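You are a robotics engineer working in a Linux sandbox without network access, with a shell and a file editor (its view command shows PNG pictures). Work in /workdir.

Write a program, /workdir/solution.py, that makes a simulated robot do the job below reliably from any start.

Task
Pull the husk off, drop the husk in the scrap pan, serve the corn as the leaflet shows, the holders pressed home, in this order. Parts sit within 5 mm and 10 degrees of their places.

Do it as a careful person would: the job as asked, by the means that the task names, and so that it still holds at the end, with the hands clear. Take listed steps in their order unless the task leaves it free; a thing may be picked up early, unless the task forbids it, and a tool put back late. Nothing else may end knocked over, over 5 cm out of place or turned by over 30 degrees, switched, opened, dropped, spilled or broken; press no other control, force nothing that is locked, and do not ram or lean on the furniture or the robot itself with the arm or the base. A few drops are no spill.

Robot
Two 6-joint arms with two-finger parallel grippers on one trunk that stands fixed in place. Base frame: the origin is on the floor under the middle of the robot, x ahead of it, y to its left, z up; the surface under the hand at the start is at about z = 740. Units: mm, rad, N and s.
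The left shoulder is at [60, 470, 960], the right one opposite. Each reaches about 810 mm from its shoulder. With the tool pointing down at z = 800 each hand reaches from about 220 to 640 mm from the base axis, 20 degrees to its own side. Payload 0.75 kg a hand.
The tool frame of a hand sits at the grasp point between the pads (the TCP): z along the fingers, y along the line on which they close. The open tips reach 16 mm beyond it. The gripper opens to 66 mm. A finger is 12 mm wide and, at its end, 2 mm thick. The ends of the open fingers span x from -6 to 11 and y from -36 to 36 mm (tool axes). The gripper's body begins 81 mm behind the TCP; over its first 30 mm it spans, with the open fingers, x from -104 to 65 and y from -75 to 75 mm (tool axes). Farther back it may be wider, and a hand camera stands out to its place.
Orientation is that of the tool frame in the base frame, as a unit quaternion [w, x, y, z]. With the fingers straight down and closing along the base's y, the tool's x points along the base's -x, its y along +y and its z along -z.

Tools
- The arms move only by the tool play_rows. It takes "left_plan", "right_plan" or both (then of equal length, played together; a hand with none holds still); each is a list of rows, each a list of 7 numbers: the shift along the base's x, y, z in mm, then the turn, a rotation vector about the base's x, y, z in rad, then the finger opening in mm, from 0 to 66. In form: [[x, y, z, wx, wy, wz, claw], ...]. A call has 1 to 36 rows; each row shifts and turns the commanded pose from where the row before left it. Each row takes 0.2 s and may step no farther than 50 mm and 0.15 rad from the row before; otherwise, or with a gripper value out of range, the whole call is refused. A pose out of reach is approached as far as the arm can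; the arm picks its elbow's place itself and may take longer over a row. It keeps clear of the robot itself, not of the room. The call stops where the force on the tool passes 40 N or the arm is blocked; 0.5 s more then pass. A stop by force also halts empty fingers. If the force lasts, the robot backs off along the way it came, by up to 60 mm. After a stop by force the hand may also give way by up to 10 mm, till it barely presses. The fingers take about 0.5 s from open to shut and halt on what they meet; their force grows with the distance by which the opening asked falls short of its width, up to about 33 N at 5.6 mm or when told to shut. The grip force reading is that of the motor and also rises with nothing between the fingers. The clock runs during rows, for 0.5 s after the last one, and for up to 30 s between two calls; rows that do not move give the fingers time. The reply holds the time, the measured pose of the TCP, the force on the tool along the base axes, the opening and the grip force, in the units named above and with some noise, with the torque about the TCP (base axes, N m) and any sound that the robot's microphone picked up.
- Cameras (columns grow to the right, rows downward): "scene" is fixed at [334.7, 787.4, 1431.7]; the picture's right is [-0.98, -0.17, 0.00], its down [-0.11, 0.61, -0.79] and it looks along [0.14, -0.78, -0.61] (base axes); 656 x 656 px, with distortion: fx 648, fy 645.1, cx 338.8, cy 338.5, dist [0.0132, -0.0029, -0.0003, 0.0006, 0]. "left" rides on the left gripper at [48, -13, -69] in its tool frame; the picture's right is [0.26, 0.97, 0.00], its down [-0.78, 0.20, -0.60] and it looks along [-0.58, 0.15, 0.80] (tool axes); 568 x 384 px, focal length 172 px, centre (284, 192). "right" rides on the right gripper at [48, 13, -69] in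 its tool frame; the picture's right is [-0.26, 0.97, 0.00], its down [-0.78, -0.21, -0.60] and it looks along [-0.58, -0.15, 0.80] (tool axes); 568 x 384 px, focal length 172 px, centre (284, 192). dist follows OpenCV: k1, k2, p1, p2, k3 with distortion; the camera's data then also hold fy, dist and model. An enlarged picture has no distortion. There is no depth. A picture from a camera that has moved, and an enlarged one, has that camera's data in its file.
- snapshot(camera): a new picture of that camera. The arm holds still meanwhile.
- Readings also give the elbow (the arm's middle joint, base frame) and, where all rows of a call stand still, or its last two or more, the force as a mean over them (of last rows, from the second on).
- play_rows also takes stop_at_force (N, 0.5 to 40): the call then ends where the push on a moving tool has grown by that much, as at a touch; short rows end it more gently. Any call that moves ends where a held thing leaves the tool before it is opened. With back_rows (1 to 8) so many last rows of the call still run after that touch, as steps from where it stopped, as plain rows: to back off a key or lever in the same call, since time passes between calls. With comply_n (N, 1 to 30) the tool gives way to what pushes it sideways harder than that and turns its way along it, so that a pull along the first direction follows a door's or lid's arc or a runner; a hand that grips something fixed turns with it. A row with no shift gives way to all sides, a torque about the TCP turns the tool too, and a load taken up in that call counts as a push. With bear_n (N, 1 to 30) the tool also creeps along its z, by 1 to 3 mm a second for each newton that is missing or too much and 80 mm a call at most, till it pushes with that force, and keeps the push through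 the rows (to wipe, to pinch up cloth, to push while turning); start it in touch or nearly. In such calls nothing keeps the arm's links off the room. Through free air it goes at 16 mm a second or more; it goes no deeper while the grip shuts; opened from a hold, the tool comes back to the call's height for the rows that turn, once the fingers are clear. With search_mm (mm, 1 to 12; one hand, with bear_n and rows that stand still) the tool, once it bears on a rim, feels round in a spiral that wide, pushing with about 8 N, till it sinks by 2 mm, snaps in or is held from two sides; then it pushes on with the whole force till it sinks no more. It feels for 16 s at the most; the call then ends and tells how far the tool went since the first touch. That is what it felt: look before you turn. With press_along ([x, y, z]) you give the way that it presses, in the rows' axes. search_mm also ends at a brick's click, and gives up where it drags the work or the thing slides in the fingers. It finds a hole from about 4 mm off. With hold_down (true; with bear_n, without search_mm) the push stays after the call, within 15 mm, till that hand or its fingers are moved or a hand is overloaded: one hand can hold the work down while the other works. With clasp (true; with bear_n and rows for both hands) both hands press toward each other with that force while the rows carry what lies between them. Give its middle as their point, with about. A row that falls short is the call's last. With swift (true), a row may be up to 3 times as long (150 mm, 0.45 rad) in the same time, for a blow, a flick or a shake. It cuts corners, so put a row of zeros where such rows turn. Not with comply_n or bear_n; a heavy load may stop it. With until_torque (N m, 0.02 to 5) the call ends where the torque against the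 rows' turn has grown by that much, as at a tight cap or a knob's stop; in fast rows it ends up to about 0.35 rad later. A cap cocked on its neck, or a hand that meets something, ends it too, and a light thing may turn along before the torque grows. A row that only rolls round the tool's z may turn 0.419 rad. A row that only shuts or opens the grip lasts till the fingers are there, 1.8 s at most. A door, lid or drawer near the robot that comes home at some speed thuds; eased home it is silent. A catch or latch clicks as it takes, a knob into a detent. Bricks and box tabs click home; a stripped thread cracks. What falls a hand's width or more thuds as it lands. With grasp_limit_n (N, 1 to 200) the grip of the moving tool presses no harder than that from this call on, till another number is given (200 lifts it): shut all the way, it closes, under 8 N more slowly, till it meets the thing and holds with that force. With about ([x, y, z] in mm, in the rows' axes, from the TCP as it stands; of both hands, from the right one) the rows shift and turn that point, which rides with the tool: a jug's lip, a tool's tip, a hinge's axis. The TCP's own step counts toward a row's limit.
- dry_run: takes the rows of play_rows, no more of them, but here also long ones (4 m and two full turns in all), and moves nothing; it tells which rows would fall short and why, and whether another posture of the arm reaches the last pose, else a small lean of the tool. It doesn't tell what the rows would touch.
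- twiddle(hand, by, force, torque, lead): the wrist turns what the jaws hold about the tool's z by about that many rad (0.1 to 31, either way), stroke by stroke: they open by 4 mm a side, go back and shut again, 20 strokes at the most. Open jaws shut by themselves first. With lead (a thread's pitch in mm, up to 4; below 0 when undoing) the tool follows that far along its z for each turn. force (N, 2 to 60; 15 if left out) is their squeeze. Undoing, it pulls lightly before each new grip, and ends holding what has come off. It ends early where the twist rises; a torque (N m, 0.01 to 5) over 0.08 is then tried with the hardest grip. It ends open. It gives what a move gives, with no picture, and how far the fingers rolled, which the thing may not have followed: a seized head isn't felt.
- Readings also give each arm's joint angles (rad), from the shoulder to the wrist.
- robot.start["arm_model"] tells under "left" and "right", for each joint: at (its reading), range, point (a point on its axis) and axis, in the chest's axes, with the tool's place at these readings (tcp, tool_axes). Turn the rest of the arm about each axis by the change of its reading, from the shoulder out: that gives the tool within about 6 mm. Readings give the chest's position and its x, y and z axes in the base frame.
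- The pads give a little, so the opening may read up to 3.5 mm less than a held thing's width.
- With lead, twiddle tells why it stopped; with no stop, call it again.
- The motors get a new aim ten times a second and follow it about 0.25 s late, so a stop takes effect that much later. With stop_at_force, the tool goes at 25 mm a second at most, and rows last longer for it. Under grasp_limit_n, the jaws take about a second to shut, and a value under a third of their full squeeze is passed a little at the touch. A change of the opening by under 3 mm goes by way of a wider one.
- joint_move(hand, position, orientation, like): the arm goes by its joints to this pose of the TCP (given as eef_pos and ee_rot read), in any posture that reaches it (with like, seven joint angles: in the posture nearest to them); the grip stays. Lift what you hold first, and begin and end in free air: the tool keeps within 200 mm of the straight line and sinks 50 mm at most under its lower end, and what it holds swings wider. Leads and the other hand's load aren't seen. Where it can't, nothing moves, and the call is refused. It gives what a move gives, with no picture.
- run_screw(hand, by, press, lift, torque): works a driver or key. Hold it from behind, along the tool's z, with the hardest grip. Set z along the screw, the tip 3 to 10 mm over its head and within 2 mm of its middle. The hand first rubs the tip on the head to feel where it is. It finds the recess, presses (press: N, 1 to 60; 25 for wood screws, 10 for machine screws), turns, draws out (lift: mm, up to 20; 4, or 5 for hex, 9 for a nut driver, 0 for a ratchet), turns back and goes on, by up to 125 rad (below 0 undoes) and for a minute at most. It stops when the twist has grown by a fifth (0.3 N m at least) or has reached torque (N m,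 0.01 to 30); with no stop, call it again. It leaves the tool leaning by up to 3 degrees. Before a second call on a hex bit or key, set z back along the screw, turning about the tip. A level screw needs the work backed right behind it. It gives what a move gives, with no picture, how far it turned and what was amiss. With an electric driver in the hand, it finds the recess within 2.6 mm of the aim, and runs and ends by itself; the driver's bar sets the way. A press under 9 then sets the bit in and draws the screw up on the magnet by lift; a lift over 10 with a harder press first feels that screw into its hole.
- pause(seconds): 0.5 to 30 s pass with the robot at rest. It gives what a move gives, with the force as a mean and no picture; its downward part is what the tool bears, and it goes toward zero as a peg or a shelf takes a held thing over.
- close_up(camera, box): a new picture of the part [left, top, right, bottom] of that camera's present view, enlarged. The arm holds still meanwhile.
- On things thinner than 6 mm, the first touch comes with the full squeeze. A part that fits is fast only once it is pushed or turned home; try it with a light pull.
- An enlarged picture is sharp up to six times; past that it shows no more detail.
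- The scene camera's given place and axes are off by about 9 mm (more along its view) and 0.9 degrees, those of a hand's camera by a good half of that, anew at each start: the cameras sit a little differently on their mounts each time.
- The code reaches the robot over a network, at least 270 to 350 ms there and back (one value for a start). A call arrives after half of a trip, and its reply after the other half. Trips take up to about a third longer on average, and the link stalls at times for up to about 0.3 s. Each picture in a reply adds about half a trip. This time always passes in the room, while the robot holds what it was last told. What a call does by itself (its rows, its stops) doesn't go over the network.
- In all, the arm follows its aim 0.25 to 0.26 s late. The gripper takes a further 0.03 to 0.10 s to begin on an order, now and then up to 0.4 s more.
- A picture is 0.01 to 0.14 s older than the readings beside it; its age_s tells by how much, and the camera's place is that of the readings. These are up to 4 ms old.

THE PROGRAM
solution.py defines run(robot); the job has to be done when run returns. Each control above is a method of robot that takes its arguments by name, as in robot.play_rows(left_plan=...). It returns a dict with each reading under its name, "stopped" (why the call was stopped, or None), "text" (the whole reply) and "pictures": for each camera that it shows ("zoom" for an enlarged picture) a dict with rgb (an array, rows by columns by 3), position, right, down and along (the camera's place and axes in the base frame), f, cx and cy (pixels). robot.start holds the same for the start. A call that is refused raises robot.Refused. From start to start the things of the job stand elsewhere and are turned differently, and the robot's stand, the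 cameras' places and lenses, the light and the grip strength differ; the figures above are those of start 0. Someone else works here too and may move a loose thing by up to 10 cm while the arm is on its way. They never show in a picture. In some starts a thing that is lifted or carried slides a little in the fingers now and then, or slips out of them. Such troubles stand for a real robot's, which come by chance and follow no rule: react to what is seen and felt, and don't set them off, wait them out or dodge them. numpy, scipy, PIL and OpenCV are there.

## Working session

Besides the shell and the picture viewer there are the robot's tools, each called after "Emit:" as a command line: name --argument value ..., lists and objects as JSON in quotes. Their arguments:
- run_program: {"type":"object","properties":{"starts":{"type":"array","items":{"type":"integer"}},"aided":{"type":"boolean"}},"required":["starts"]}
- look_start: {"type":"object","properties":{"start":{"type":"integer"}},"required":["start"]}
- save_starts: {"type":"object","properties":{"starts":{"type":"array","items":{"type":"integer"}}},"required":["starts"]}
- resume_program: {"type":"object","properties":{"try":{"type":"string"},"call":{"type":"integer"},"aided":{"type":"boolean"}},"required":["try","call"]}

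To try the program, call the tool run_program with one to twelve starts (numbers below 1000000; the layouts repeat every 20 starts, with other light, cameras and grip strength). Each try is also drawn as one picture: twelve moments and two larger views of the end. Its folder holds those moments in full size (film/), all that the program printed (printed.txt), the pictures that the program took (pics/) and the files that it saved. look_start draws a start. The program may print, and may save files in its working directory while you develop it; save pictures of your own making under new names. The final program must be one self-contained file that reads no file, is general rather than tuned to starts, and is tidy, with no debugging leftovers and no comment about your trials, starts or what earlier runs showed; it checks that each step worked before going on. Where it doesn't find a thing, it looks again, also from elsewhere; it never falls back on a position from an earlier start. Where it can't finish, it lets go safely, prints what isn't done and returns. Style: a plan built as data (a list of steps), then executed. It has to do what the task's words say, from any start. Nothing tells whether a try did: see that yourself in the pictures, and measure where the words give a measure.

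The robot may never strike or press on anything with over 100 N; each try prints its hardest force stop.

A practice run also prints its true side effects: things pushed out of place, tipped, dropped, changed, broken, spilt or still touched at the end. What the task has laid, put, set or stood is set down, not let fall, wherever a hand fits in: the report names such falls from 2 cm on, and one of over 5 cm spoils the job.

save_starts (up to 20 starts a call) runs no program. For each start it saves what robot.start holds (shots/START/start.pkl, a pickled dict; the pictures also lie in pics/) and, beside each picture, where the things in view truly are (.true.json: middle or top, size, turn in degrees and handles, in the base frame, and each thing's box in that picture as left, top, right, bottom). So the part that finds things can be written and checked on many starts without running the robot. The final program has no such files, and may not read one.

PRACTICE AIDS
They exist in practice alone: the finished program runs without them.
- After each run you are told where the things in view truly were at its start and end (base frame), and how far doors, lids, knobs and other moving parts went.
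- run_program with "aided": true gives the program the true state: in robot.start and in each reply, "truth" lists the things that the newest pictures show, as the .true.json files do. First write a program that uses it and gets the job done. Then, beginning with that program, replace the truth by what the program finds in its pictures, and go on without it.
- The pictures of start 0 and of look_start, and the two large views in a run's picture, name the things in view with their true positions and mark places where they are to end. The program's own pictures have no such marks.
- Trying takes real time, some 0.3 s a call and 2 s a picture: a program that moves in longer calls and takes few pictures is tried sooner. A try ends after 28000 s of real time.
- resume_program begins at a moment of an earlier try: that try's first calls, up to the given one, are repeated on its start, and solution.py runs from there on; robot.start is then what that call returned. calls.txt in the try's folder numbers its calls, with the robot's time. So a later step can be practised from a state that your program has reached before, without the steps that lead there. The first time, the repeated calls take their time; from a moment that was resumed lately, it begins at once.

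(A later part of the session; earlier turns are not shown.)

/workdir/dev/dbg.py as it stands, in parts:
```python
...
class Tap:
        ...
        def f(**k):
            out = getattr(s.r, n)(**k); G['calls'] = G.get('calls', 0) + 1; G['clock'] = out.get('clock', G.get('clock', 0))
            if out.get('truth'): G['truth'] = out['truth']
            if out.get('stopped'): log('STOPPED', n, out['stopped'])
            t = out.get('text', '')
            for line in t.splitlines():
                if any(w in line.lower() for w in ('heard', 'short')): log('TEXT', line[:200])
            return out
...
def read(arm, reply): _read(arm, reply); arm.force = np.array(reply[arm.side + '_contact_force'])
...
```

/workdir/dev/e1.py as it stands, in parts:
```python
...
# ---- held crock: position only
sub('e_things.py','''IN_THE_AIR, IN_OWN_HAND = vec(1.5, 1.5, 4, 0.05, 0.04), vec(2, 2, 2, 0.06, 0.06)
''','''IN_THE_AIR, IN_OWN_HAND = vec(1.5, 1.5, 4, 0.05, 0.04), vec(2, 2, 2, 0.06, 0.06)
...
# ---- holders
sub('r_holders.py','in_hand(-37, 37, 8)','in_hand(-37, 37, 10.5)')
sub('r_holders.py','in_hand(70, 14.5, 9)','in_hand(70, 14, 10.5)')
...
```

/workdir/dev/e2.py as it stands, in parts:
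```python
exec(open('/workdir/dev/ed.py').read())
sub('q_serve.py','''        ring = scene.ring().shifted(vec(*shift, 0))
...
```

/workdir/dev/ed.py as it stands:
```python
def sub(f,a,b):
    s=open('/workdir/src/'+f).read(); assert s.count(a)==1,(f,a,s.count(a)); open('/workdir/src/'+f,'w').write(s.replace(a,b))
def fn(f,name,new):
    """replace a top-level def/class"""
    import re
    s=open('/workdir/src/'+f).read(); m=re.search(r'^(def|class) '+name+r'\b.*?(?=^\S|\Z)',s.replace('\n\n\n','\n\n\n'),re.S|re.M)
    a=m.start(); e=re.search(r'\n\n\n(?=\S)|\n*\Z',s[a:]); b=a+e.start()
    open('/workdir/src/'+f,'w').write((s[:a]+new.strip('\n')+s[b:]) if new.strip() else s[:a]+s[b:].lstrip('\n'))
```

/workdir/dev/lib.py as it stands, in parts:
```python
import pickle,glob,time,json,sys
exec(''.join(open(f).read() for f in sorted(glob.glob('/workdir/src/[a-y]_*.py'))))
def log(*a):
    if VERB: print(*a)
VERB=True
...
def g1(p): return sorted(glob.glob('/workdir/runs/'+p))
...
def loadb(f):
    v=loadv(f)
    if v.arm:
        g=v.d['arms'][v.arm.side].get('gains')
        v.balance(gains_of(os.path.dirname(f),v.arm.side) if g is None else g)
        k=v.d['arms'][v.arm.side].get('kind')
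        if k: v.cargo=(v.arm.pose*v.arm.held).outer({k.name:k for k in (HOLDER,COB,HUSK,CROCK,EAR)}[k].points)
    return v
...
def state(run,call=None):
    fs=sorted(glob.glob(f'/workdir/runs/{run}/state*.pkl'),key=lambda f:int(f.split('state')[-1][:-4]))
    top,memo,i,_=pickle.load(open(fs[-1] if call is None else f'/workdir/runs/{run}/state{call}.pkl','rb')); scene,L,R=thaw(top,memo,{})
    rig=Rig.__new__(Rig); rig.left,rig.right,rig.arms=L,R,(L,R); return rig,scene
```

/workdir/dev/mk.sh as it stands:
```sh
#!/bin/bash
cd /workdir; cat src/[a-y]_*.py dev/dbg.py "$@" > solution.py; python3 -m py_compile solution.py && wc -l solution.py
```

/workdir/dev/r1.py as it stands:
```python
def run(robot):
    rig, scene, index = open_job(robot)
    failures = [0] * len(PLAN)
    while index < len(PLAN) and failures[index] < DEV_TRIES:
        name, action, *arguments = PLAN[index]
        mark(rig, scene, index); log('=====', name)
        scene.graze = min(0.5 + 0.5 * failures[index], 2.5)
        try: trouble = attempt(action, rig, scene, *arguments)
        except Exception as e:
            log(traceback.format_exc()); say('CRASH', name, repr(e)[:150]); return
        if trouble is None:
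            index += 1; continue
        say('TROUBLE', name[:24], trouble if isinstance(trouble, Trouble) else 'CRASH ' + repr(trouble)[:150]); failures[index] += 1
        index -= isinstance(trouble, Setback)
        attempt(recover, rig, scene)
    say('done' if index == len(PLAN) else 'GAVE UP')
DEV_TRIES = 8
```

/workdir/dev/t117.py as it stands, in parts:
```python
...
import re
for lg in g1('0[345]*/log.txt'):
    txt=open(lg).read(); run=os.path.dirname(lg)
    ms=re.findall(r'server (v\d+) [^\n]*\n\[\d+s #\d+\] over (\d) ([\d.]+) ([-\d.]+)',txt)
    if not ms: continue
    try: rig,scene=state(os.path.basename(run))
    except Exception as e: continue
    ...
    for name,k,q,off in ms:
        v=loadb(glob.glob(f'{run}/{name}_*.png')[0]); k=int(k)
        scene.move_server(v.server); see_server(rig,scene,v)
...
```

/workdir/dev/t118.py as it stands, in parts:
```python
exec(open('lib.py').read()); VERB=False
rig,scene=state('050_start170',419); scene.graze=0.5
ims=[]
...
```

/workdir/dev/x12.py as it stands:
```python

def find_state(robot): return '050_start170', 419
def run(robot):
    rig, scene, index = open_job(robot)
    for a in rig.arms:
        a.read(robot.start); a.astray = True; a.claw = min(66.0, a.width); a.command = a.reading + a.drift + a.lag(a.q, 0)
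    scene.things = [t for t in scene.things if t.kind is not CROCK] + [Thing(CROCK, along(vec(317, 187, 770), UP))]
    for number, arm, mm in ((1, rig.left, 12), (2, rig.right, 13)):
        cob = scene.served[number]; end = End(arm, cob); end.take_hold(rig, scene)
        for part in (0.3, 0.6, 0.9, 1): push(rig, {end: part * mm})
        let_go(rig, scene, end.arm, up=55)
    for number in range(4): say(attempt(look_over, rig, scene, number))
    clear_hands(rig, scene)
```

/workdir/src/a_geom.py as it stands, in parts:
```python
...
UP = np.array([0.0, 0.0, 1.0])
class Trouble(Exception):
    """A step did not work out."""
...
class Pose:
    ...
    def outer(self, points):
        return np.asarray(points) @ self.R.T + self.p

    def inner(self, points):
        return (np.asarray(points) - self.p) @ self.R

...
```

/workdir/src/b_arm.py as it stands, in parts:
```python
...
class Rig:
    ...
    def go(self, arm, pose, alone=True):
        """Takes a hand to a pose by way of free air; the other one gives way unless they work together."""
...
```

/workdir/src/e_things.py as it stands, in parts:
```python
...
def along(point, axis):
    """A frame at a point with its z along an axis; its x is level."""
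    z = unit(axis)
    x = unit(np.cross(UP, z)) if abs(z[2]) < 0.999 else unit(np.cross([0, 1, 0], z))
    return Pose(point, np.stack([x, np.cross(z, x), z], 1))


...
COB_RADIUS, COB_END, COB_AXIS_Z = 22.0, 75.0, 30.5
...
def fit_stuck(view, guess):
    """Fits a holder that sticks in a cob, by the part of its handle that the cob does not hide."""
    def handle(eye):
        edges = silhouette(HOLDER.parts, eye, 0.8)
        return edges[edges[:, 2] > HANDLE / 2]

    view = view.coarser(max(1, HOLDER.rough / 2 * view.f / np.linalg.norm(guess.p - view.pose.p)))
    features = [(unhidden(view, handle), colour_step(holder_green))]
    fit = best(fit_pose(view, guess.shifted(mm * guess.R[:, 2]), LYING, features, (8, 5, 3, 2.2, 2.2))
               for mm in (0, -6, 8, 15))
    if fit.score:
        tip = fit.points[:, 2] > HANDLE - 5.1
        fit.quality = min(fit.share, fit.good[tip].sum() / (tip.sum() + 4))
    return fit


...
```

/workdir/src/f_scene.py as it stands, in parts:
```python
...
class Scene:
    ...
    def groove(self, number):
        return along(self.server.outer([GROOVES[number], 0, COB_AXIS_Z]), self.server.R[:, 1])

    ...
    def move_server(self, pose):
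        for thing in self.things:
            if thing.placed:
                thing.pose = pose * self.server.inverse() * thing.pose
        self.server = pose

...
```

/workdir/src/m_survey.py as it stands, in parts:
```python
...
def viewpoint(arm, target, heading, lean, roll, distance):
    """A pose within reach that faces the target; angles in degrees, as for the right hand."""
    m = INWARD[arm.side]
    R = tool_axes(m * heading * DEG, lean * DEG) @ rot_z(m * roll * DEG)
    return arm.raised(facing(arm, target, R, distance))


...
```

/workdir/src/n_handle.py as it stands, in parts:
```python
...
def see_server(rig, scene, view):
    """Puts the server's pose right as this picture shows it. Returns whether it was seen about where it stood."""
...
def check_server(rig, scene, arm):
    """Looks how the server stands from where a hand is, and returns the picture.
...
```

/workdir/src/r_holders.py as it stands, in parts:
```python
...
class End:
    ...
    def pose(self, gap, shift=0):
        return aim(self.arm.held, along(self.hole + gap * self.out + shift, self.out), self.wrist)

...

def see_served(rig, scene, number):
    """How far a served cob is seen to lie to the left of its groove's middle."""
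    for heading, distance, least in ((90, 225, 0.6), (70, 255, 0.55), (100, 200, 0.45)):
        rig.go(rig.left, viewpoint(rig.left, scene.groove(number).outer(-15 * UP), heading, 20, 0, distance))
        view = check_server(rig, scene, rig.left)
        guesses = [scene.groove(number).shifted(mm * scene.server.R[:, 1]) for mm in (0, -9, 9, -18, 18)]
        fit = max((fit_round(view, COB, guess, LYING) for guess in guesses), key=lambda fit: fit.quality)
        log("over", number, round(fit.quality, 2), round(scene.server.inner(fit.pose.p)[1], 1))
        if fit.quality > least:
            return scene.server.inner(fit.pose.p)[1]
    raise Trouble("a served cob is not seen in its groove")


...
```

View /workdir/dev/m1.png

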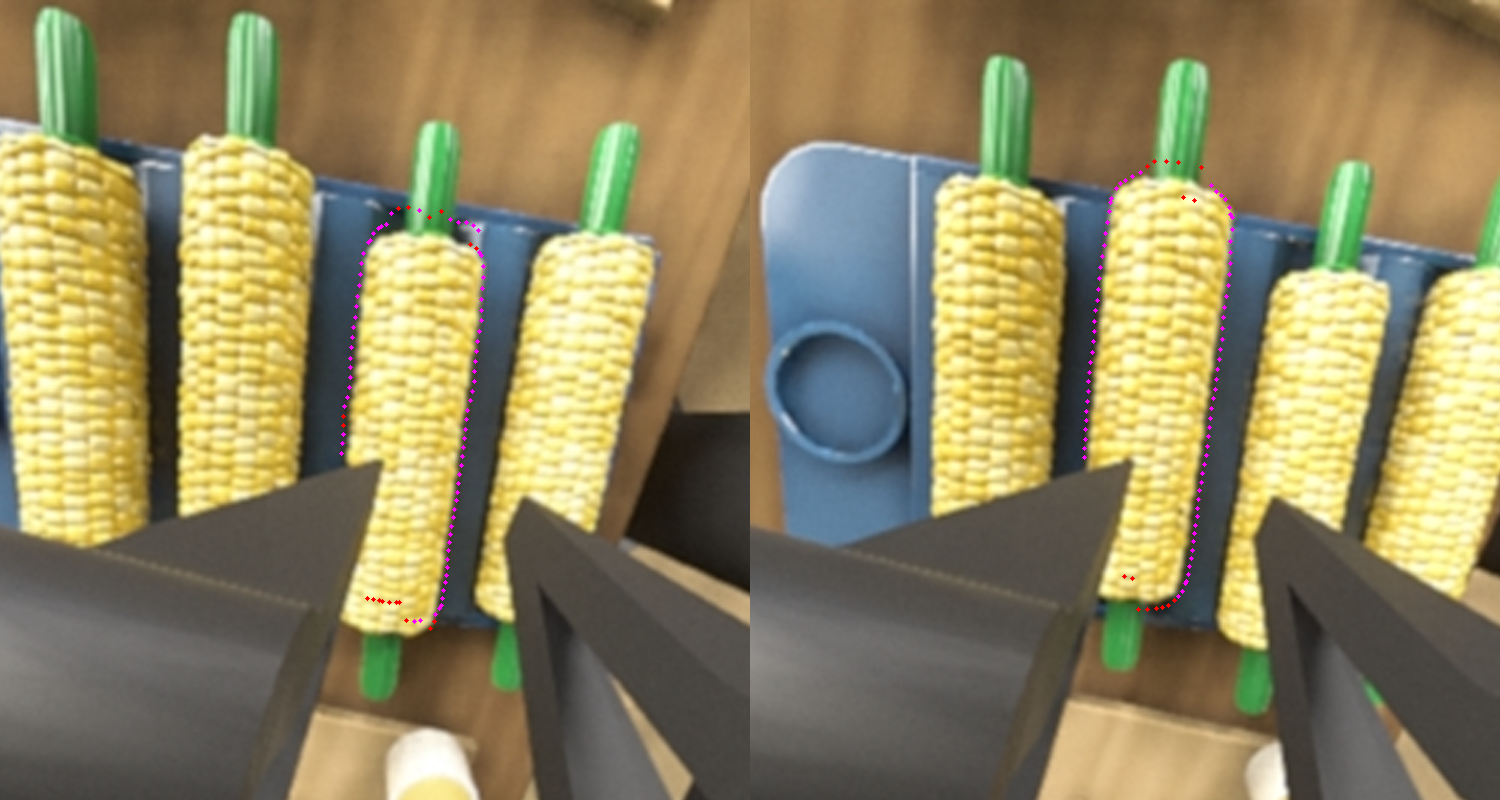

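```bash
cd /workdir/dev && cat > t119.py <<'E'
exec(open('lib.py').read().replace("exec(''.join(open(f).read() for f in sorted(glob.glob('/workdir/src/[a-y]_*.py'))))","exec(''.join(open(f).read() for f in sorted(glob.glob('/workdir/src/[a-y]_*.py'))).replace('for mm in (0, -6, 8, 15)','for mm in (0, -7, -14, 8, 15)'))")); VERB=False
import re
for lg in g1('0[345]*/log.txt'):
    txt=open(lg).read(); run=os.path.dirname(lg)
    ms=re.findall(r'server (v\d+) [^\n]*\n\[\d+s #\d+\] over (\d) ([\d.]+) ([-\d.]+)',txt)
    if not ms: continue
    try: rig,scene=state(os.path.basename(run)) if '055' not in run else state('050_start170',419)
    except Exception as e: continue
    scene.graze=0.5; out=[]
    for name,k,q,off in ms:
        v=loadb(glob.glob(f'{run}/{name}_*.png')[0]); k=int(k)
        scene.move_server(v.server); see_server(rig,scene,v); g=scene.groove(k)
        fits=[fit_stuck(v,along(g.outer(w*COB_END*UP),w*g.R[:,2])) for w in (1,-1)]
        c=[g.inner(f.pose.p)[2] for f in fits]
        out.append(f"{off:>4} {np.mean(c):4.1f} L{np.ptp(c)-150:4.1f} q{fits[0].quality*100:.0f},{fits[1].quality*100:.0f}")
    print(run[-12:],' | '.join(out))
E
time python3 t119.py | cut -c1-170
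```

```text
041_start148 -0.3  0.7 L-0.6 q91,91 | -5.3 -8.8 L-1.1 q90,90 | -1.2 -1.4 L-1.4 q91,91 | -0.2  0.6 L-1.3 q91,91 |  0.5  1.2 L-1.1 q90,90
046_start141 -1.3 -0.2 L 0.2 q90,90 | -1.9 -1.3 L-0.3 q90,90 | -1.2 -0.7 L 0.1 q90,90 |  1.2  3.3 L 1.1 q90,91
048_start158 -1.9 -1.5 L-0.7 q83,91 | -2.4 -2.1 L-0.0 q71,90 | -0.9 -1.1 L 0.7 q89,90 |  1.0  1.7 L 0.9 q91,91
049_start160 -3.8 -3.8 L-0.3 q87,73 | -0.5 -0.3 L 0.7 q77,89 |  0.4  0.5 L-0.2 q79,90 | -1.6 -2.1 L-0.3 q90,87
049_start161 -1.7 -0.7 L 1.5 q0,77 | -3.1 -1.9 L 3.8 q0,90 | -1.8 -1.3 L 2.6 q0,80 | -1.3 -0.5 L 1.0 q0,87
049_start162 -1.1 -1.9 L-0.9 q91,91 | -0.5 -0.9 L-0.9 q90,90 | -0.2 -0.4 L 0.2 q90,90 | -0.7 -0.9 L 0.4 q90,90
049_start163 -1.6 -0.7 L 1.3 q0,91 | -3.0 -6.6 L-6.7 q64,90 | -2.3 -2.6 L-0.5 q75,90 | -1.1 -2.6 L-3.5 q69,91
049_start164 -2.6 -4.1 L 0.6 q91,80 | -0.7 -0.9 L-1.0 q90,90 | -1.8 -1.6 L-0.1 q90,90 | -2.0 -1.9 L 0.1 q90,90
049_start165 -1.7 -1.4 L 0.2 q90,90 | -0.9 -1.6 L 0.0 q90,90 | -0.8 -0.4 L 0.6 q90,84 | -2.3 -2.3 L-0.3 q90,90
049_start166 -0.4 -0.1 L-0.3 q90,84 | -0.7 -0.6 L-0.3 q90,87 | -1.5 -1.5 L 0.1 q90,84 | -1.5 -1.9 L-0.0 q90,90
049_start167 -1.0 -1.0 L 0.7 q90,75 | -0.7 -0.7 L 0.1 q90,81 |  0.1  0.4 L 0.3 q90,83 |  0.8  1.0 L-0.1 q90,90
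049_start168  0.4  0.1 L-3.5 q75,91 | -1.3 -0.4 L-0.8 q84,90 |  0.3  1.9 L-0.9 q83,90 | -1.6 -0.9 L-1.2 q78,90
049_start171 -0.3 -0.1 L-0.9 q89,91 | -3.5 -3.2 L-0.2 q90,90 | -1.3 -1.0 L-0.8 q90,83 |  0.5  0.3 L-0.4 q90,74
049_start178 -2.1 -2.4 L-0.9 q84,91 | -2.2 -1.3 L-0.7 q90,90 | -2.6 -2.5 L 0.1 q90,90 | -2.1 -2.9 L-0.0 q87,79
050_start169  0.4  1.0 L 0.1 q91,91 |  0.3  1.2 L-0.4 q90,90 |  1.0  2.1 L-0.1 q90,90 | -0.4  0.5 L 0.1 q90,91
050_start170  1.3  9.2 L-1.7 q91,90 | -2.5 -2.0 L-1.4 q85,88 | -1.0  0.0 L-0.2 q90,90 | -1.2 -0.6 L 0.3 q90,77
050_start172 -0.3 -0.2 L-0.4 q91,84 | -1.0 -1.6 L-0.4 q90,83 | -0.6 -1.3 L-0.7 q90,84 | -1.5 -2.8 L-0.4 q89,75
050_start173 -0.3  0.3 L-0.3 q91,91 | -0.4  0.3 L 0.1 q90,90 | -0.8 -0.0 L 1.1 q90,90 | -0.4 -0.2 L 0.5 q90,90
050_start174  0.3  1.4 L-1.4 q91,91 |  0.5  1.1 L-1.3 q90,90 |  0.2  1.3 L-1.1 q90,91 | -0.9 -1.0 L-0.6 q91,91
050_start175 -2.1 -1.8 L-0.5 q88,91 | -0.6 -0.1 L-0.6 q90,90 | -1.2 -0.9 L-0.7 q90,90 | -3.4 -2.8 L 0.4 q85,81
050_start176 -0.7 -0.7 L 0.1 q91,91 |  0.6  0.8 L-0.3 q90,90 | -1.9 -3.0 L-0.4 q90,90 | -0.2 -0.8 L-1.0 q90,90
050_start177  0.1  0.7 L-0.5 q91,91 |  0.1  0.8 L-0.2 q90,90 | -1.5 -1.7 L 0.2 q90,90 |  0.9  0.9 L 0.0 q90,90
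050_start179 -0.1  0.2 L-1.0 q91,91 | -0.7  0.4 L 0.5 q90,90 | -0.7  0.3 L-0.5 q90,90 |  0.0 -0.5 L-1.0 q90,89
050_start180 -1.3 -1.1 L-0.3 q91,91 | -0.8 -0.9 L-1.0 q90,90 | -0.9 -1.1 L-0.8 q90,90 | -2.2 -2.5 L-0.8 q90,90
050_start189 -1.9 -2.0 L-0.6 q91,91 | -1.9 -1.8 L 0.3 q90,90 | -1.3 -1.5 L-0.4 q90,90 | -2.9 -3.1 L 0.9 q90,91
050_start191 -1.0 -0.7 L 0.4 q91,91 | -0.9 -1.2 L-1.0 q90,90 |  0.2  0.2 L-0.6 q90,90 |  0.3 -0.2 L-0.5 q91,91
052_start170 -2.2 -2.0 L-1.6 q91,91 | -2.8 -2.0 L-1.6 q84,87 | -1.1 -0.1 L-0.4 q86,90 | -1.0 -0.3 L 0.3 q88,77
055_start170 -1.9 -1.3 L-1.4 q90,89 |  3.1  9.0 L-0.8 q90,87 | -10.3 -9.3 L 0.2 q90,68 | -0.8  0.3 L 0.8 q87,84 | -1.2 -0.0 L 0.2 q90,79
real	1m3.817s
user	1m1.538s
sys	0m0.331s
```

```bash
cd /workdir && cat > /tmp/e4.py <<'E'
exec(open('/workdir/dev/ed.py').read())
fn('r_holders.py','see_served','''def see_served(rig, scene, number):
    """How far a served cob lies to the left of its groove's middle, as told by the holder that shows better."""
    for heading, distance in ((90, 225), (70, 255), (100, 200)):
        rig.go(rig.left, viewpoint(rig.left, scene.groove(number).outer(-15 * UP), heading, 20, 0, distance))
        view, groove = check_server(rig, scene, rig.left), scene.groove(number)
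        homes = [along(groove.outer(way * COB_END * UP), way * groove.R[:, 2]) for way in (-1, 1)]
        fit, home = max(((fit_stuck(view, home), home) for home in homes), key=lambda pair: pair[0].quality)
        log("over", number, round(fit.quality, 2), round((fit.pose.p - home.p) @ groove.R[:, 2], 1))
        if fit.quality > 0.6:
            return (fit.pose.p - home.p) @ groove.R[:, 2]
    raise Trouble("a served cob is not seen in its groove")
''')
sub('e_things.py','for mm in (0, -6, 8, 15))','for mm in (0, -6, -13, 8, 15))')
E
python3 /tmp/e4.py && dev/mk.sh dev/x12.py
```

```text
2844 solution.py
```

Emit:
resume_program --try "051_start170" --call 462

```text
start 170: the program ran to its end; ended at 936 s after 70 calls; force stops 0; side effects: none; picture: runs/056_start170/film.png
truly, at the start (base frame, mm): husk middle [332.0, 328.0, 778.0], turned -94.0 degrees; scrap pan inside top [527.0, -266.0, 744.0], turned 96.0 degrees; corn server middle [439.0, 7.0, 749.0], turned -83.0 degrees; trimmed cob middle [329.0, 262.0, 778.0], turned 88.0 degrees; trimmed cob middle [406.0, 267.0, 774.0], turned -98.0 degrees; trimmed cob middle [483.0, 263.0, 774.0], turned -98.0 degrees; trimmed cob middle [560.0, 259.0, 774.0], turned -98.0 degrees; butter crock middle [358.0, -390.0, 770.0], turned -93.0 degrees; corn holder middle [345.0, -186.0, 786.0], turned -93.0 degrees; corn holder middle [343.0, -232.0, 786.0], turned -93.0 degrees; corn holder middle [340.0, -278.0, 786.0], turned -93.0 degrees; corn holder middle [338.0, -324.0, 786.0], turned -93.0 degrees; corn holder middle [393.0, -189.0, 786.0], turned -93.0 degrees; corn holder middle [391.0, -235.0, 786.0], turned -93.0 degrees; corn holder middle [388.0, -281.0, 786.0],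 turned -93.0 degrees; corn holder middle [386.0, -327.0, 786.0], turned -93.0 degrees
truly, at the end (base frame, mm): husk middle [524.0, -261.0, 771.0], turned 97.0 degrees; scrap pan inside top [527.0, -266.0, 744.0], turned 96.0 degrees; corn server middle [434.0, 26.0, 749.0], turned -83.0 degrees; trimmed cob middle [308.0, 9.0, 770.0], turned 7.0 degrees; trimmed cob middle [372.0, 19.0, 770.0], turned -119.0 degrees; trimmed cob middle [438.0, 26.0, 770.0], turned -123.0 degrees; trimmed cob middle [499.0, 33.0, 770.0], turned 7.0 degrees; butter crock middle [317.0, 187.0, 770.0], turned -45.0 degrees; corn holder middle [318.0, -75.0, 770.0], turned -173.0 degrees; corn holder middle [383.0, -65.0, 770.0], turned -173.0 degrees; corn holder middle [448.0, -58.0, 770.0], turned -174.0 degrees; corn holder middle [508.0, -51.0, 770.0], turned -173.0 degrees; corn holder middle [361.0, 103.0, 770.0], turned 7.0 degrees; corn holder middle [428.0, 111.0, 770.0], turned 6.0 degrees; corn holder middle [489.0, 118.0, 770.0], turned -172.0 degrees; holder board middle [363.0, -292.0, 758.0], turned -93.0 degrees
[874s #450] None
[899s #467] None
[929s #486] None
[932s #488] None
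```

```bash
cd /workdir && grep -v "server v" runs/056_start170/log.txt | cut -c1-120 | tail -24
```

```text
[865s #444] push None 11.7:7.9[-1.   0.2]F7.4
[866s #445] push None 13.0:8.3[-2.5  1. ]F8.7
[874s #450] over 0 0.9 -2.1
[874s #450] None
[877s #452] over 1 0.9 8.7
[880s #454] see holder v106 [(0.87)] [-2.  -0.8  0.1]
[889s #459] shut left holder 14.6 [ 0.  -0.5 -0.5]
[890s #460] push None -2.6:-2.7[0.9 0.1]F3.1
[892s #461] push None -5.2:-4.4[1.1 0. ]F4.2
[893s #462] push None -7.9:-7.2[ 1.2 -0.2]F4.1
[894s #463] push None -8.7:-8.6[-0.2 -0.2]F3.8
[899s #467] over 1 0.89 -0.5
[899s #467] None
[902s #469] over 2 0.79 -9.6
[906s #471] see holder v109 [(0.85)] [0.3 0.7 0.1]
[916s #477] shut right holder 14.7 [-0.6  0.3 -1.5]
[917s #478] push None -2.9:-4.1[2.4 2.4]F-1.7
[919s #479] push None -5.8:-4.3[1.2 1.2]F-4.1
[920s #480] push None -8.6:-8.4[1.4 1. ]F-4.9
[922s #481] push None -9.6:-9.9[0.9 0.8]F-5.0
[929s #486] over 2 0.9 0.0
[929s #486] None
[932s #488] over 3 0.9 0.2
[932s #488] None
```

```bash
cd /workdir && dev/mk.sh dev/r1.py
```

```text
2848 solution.py
```

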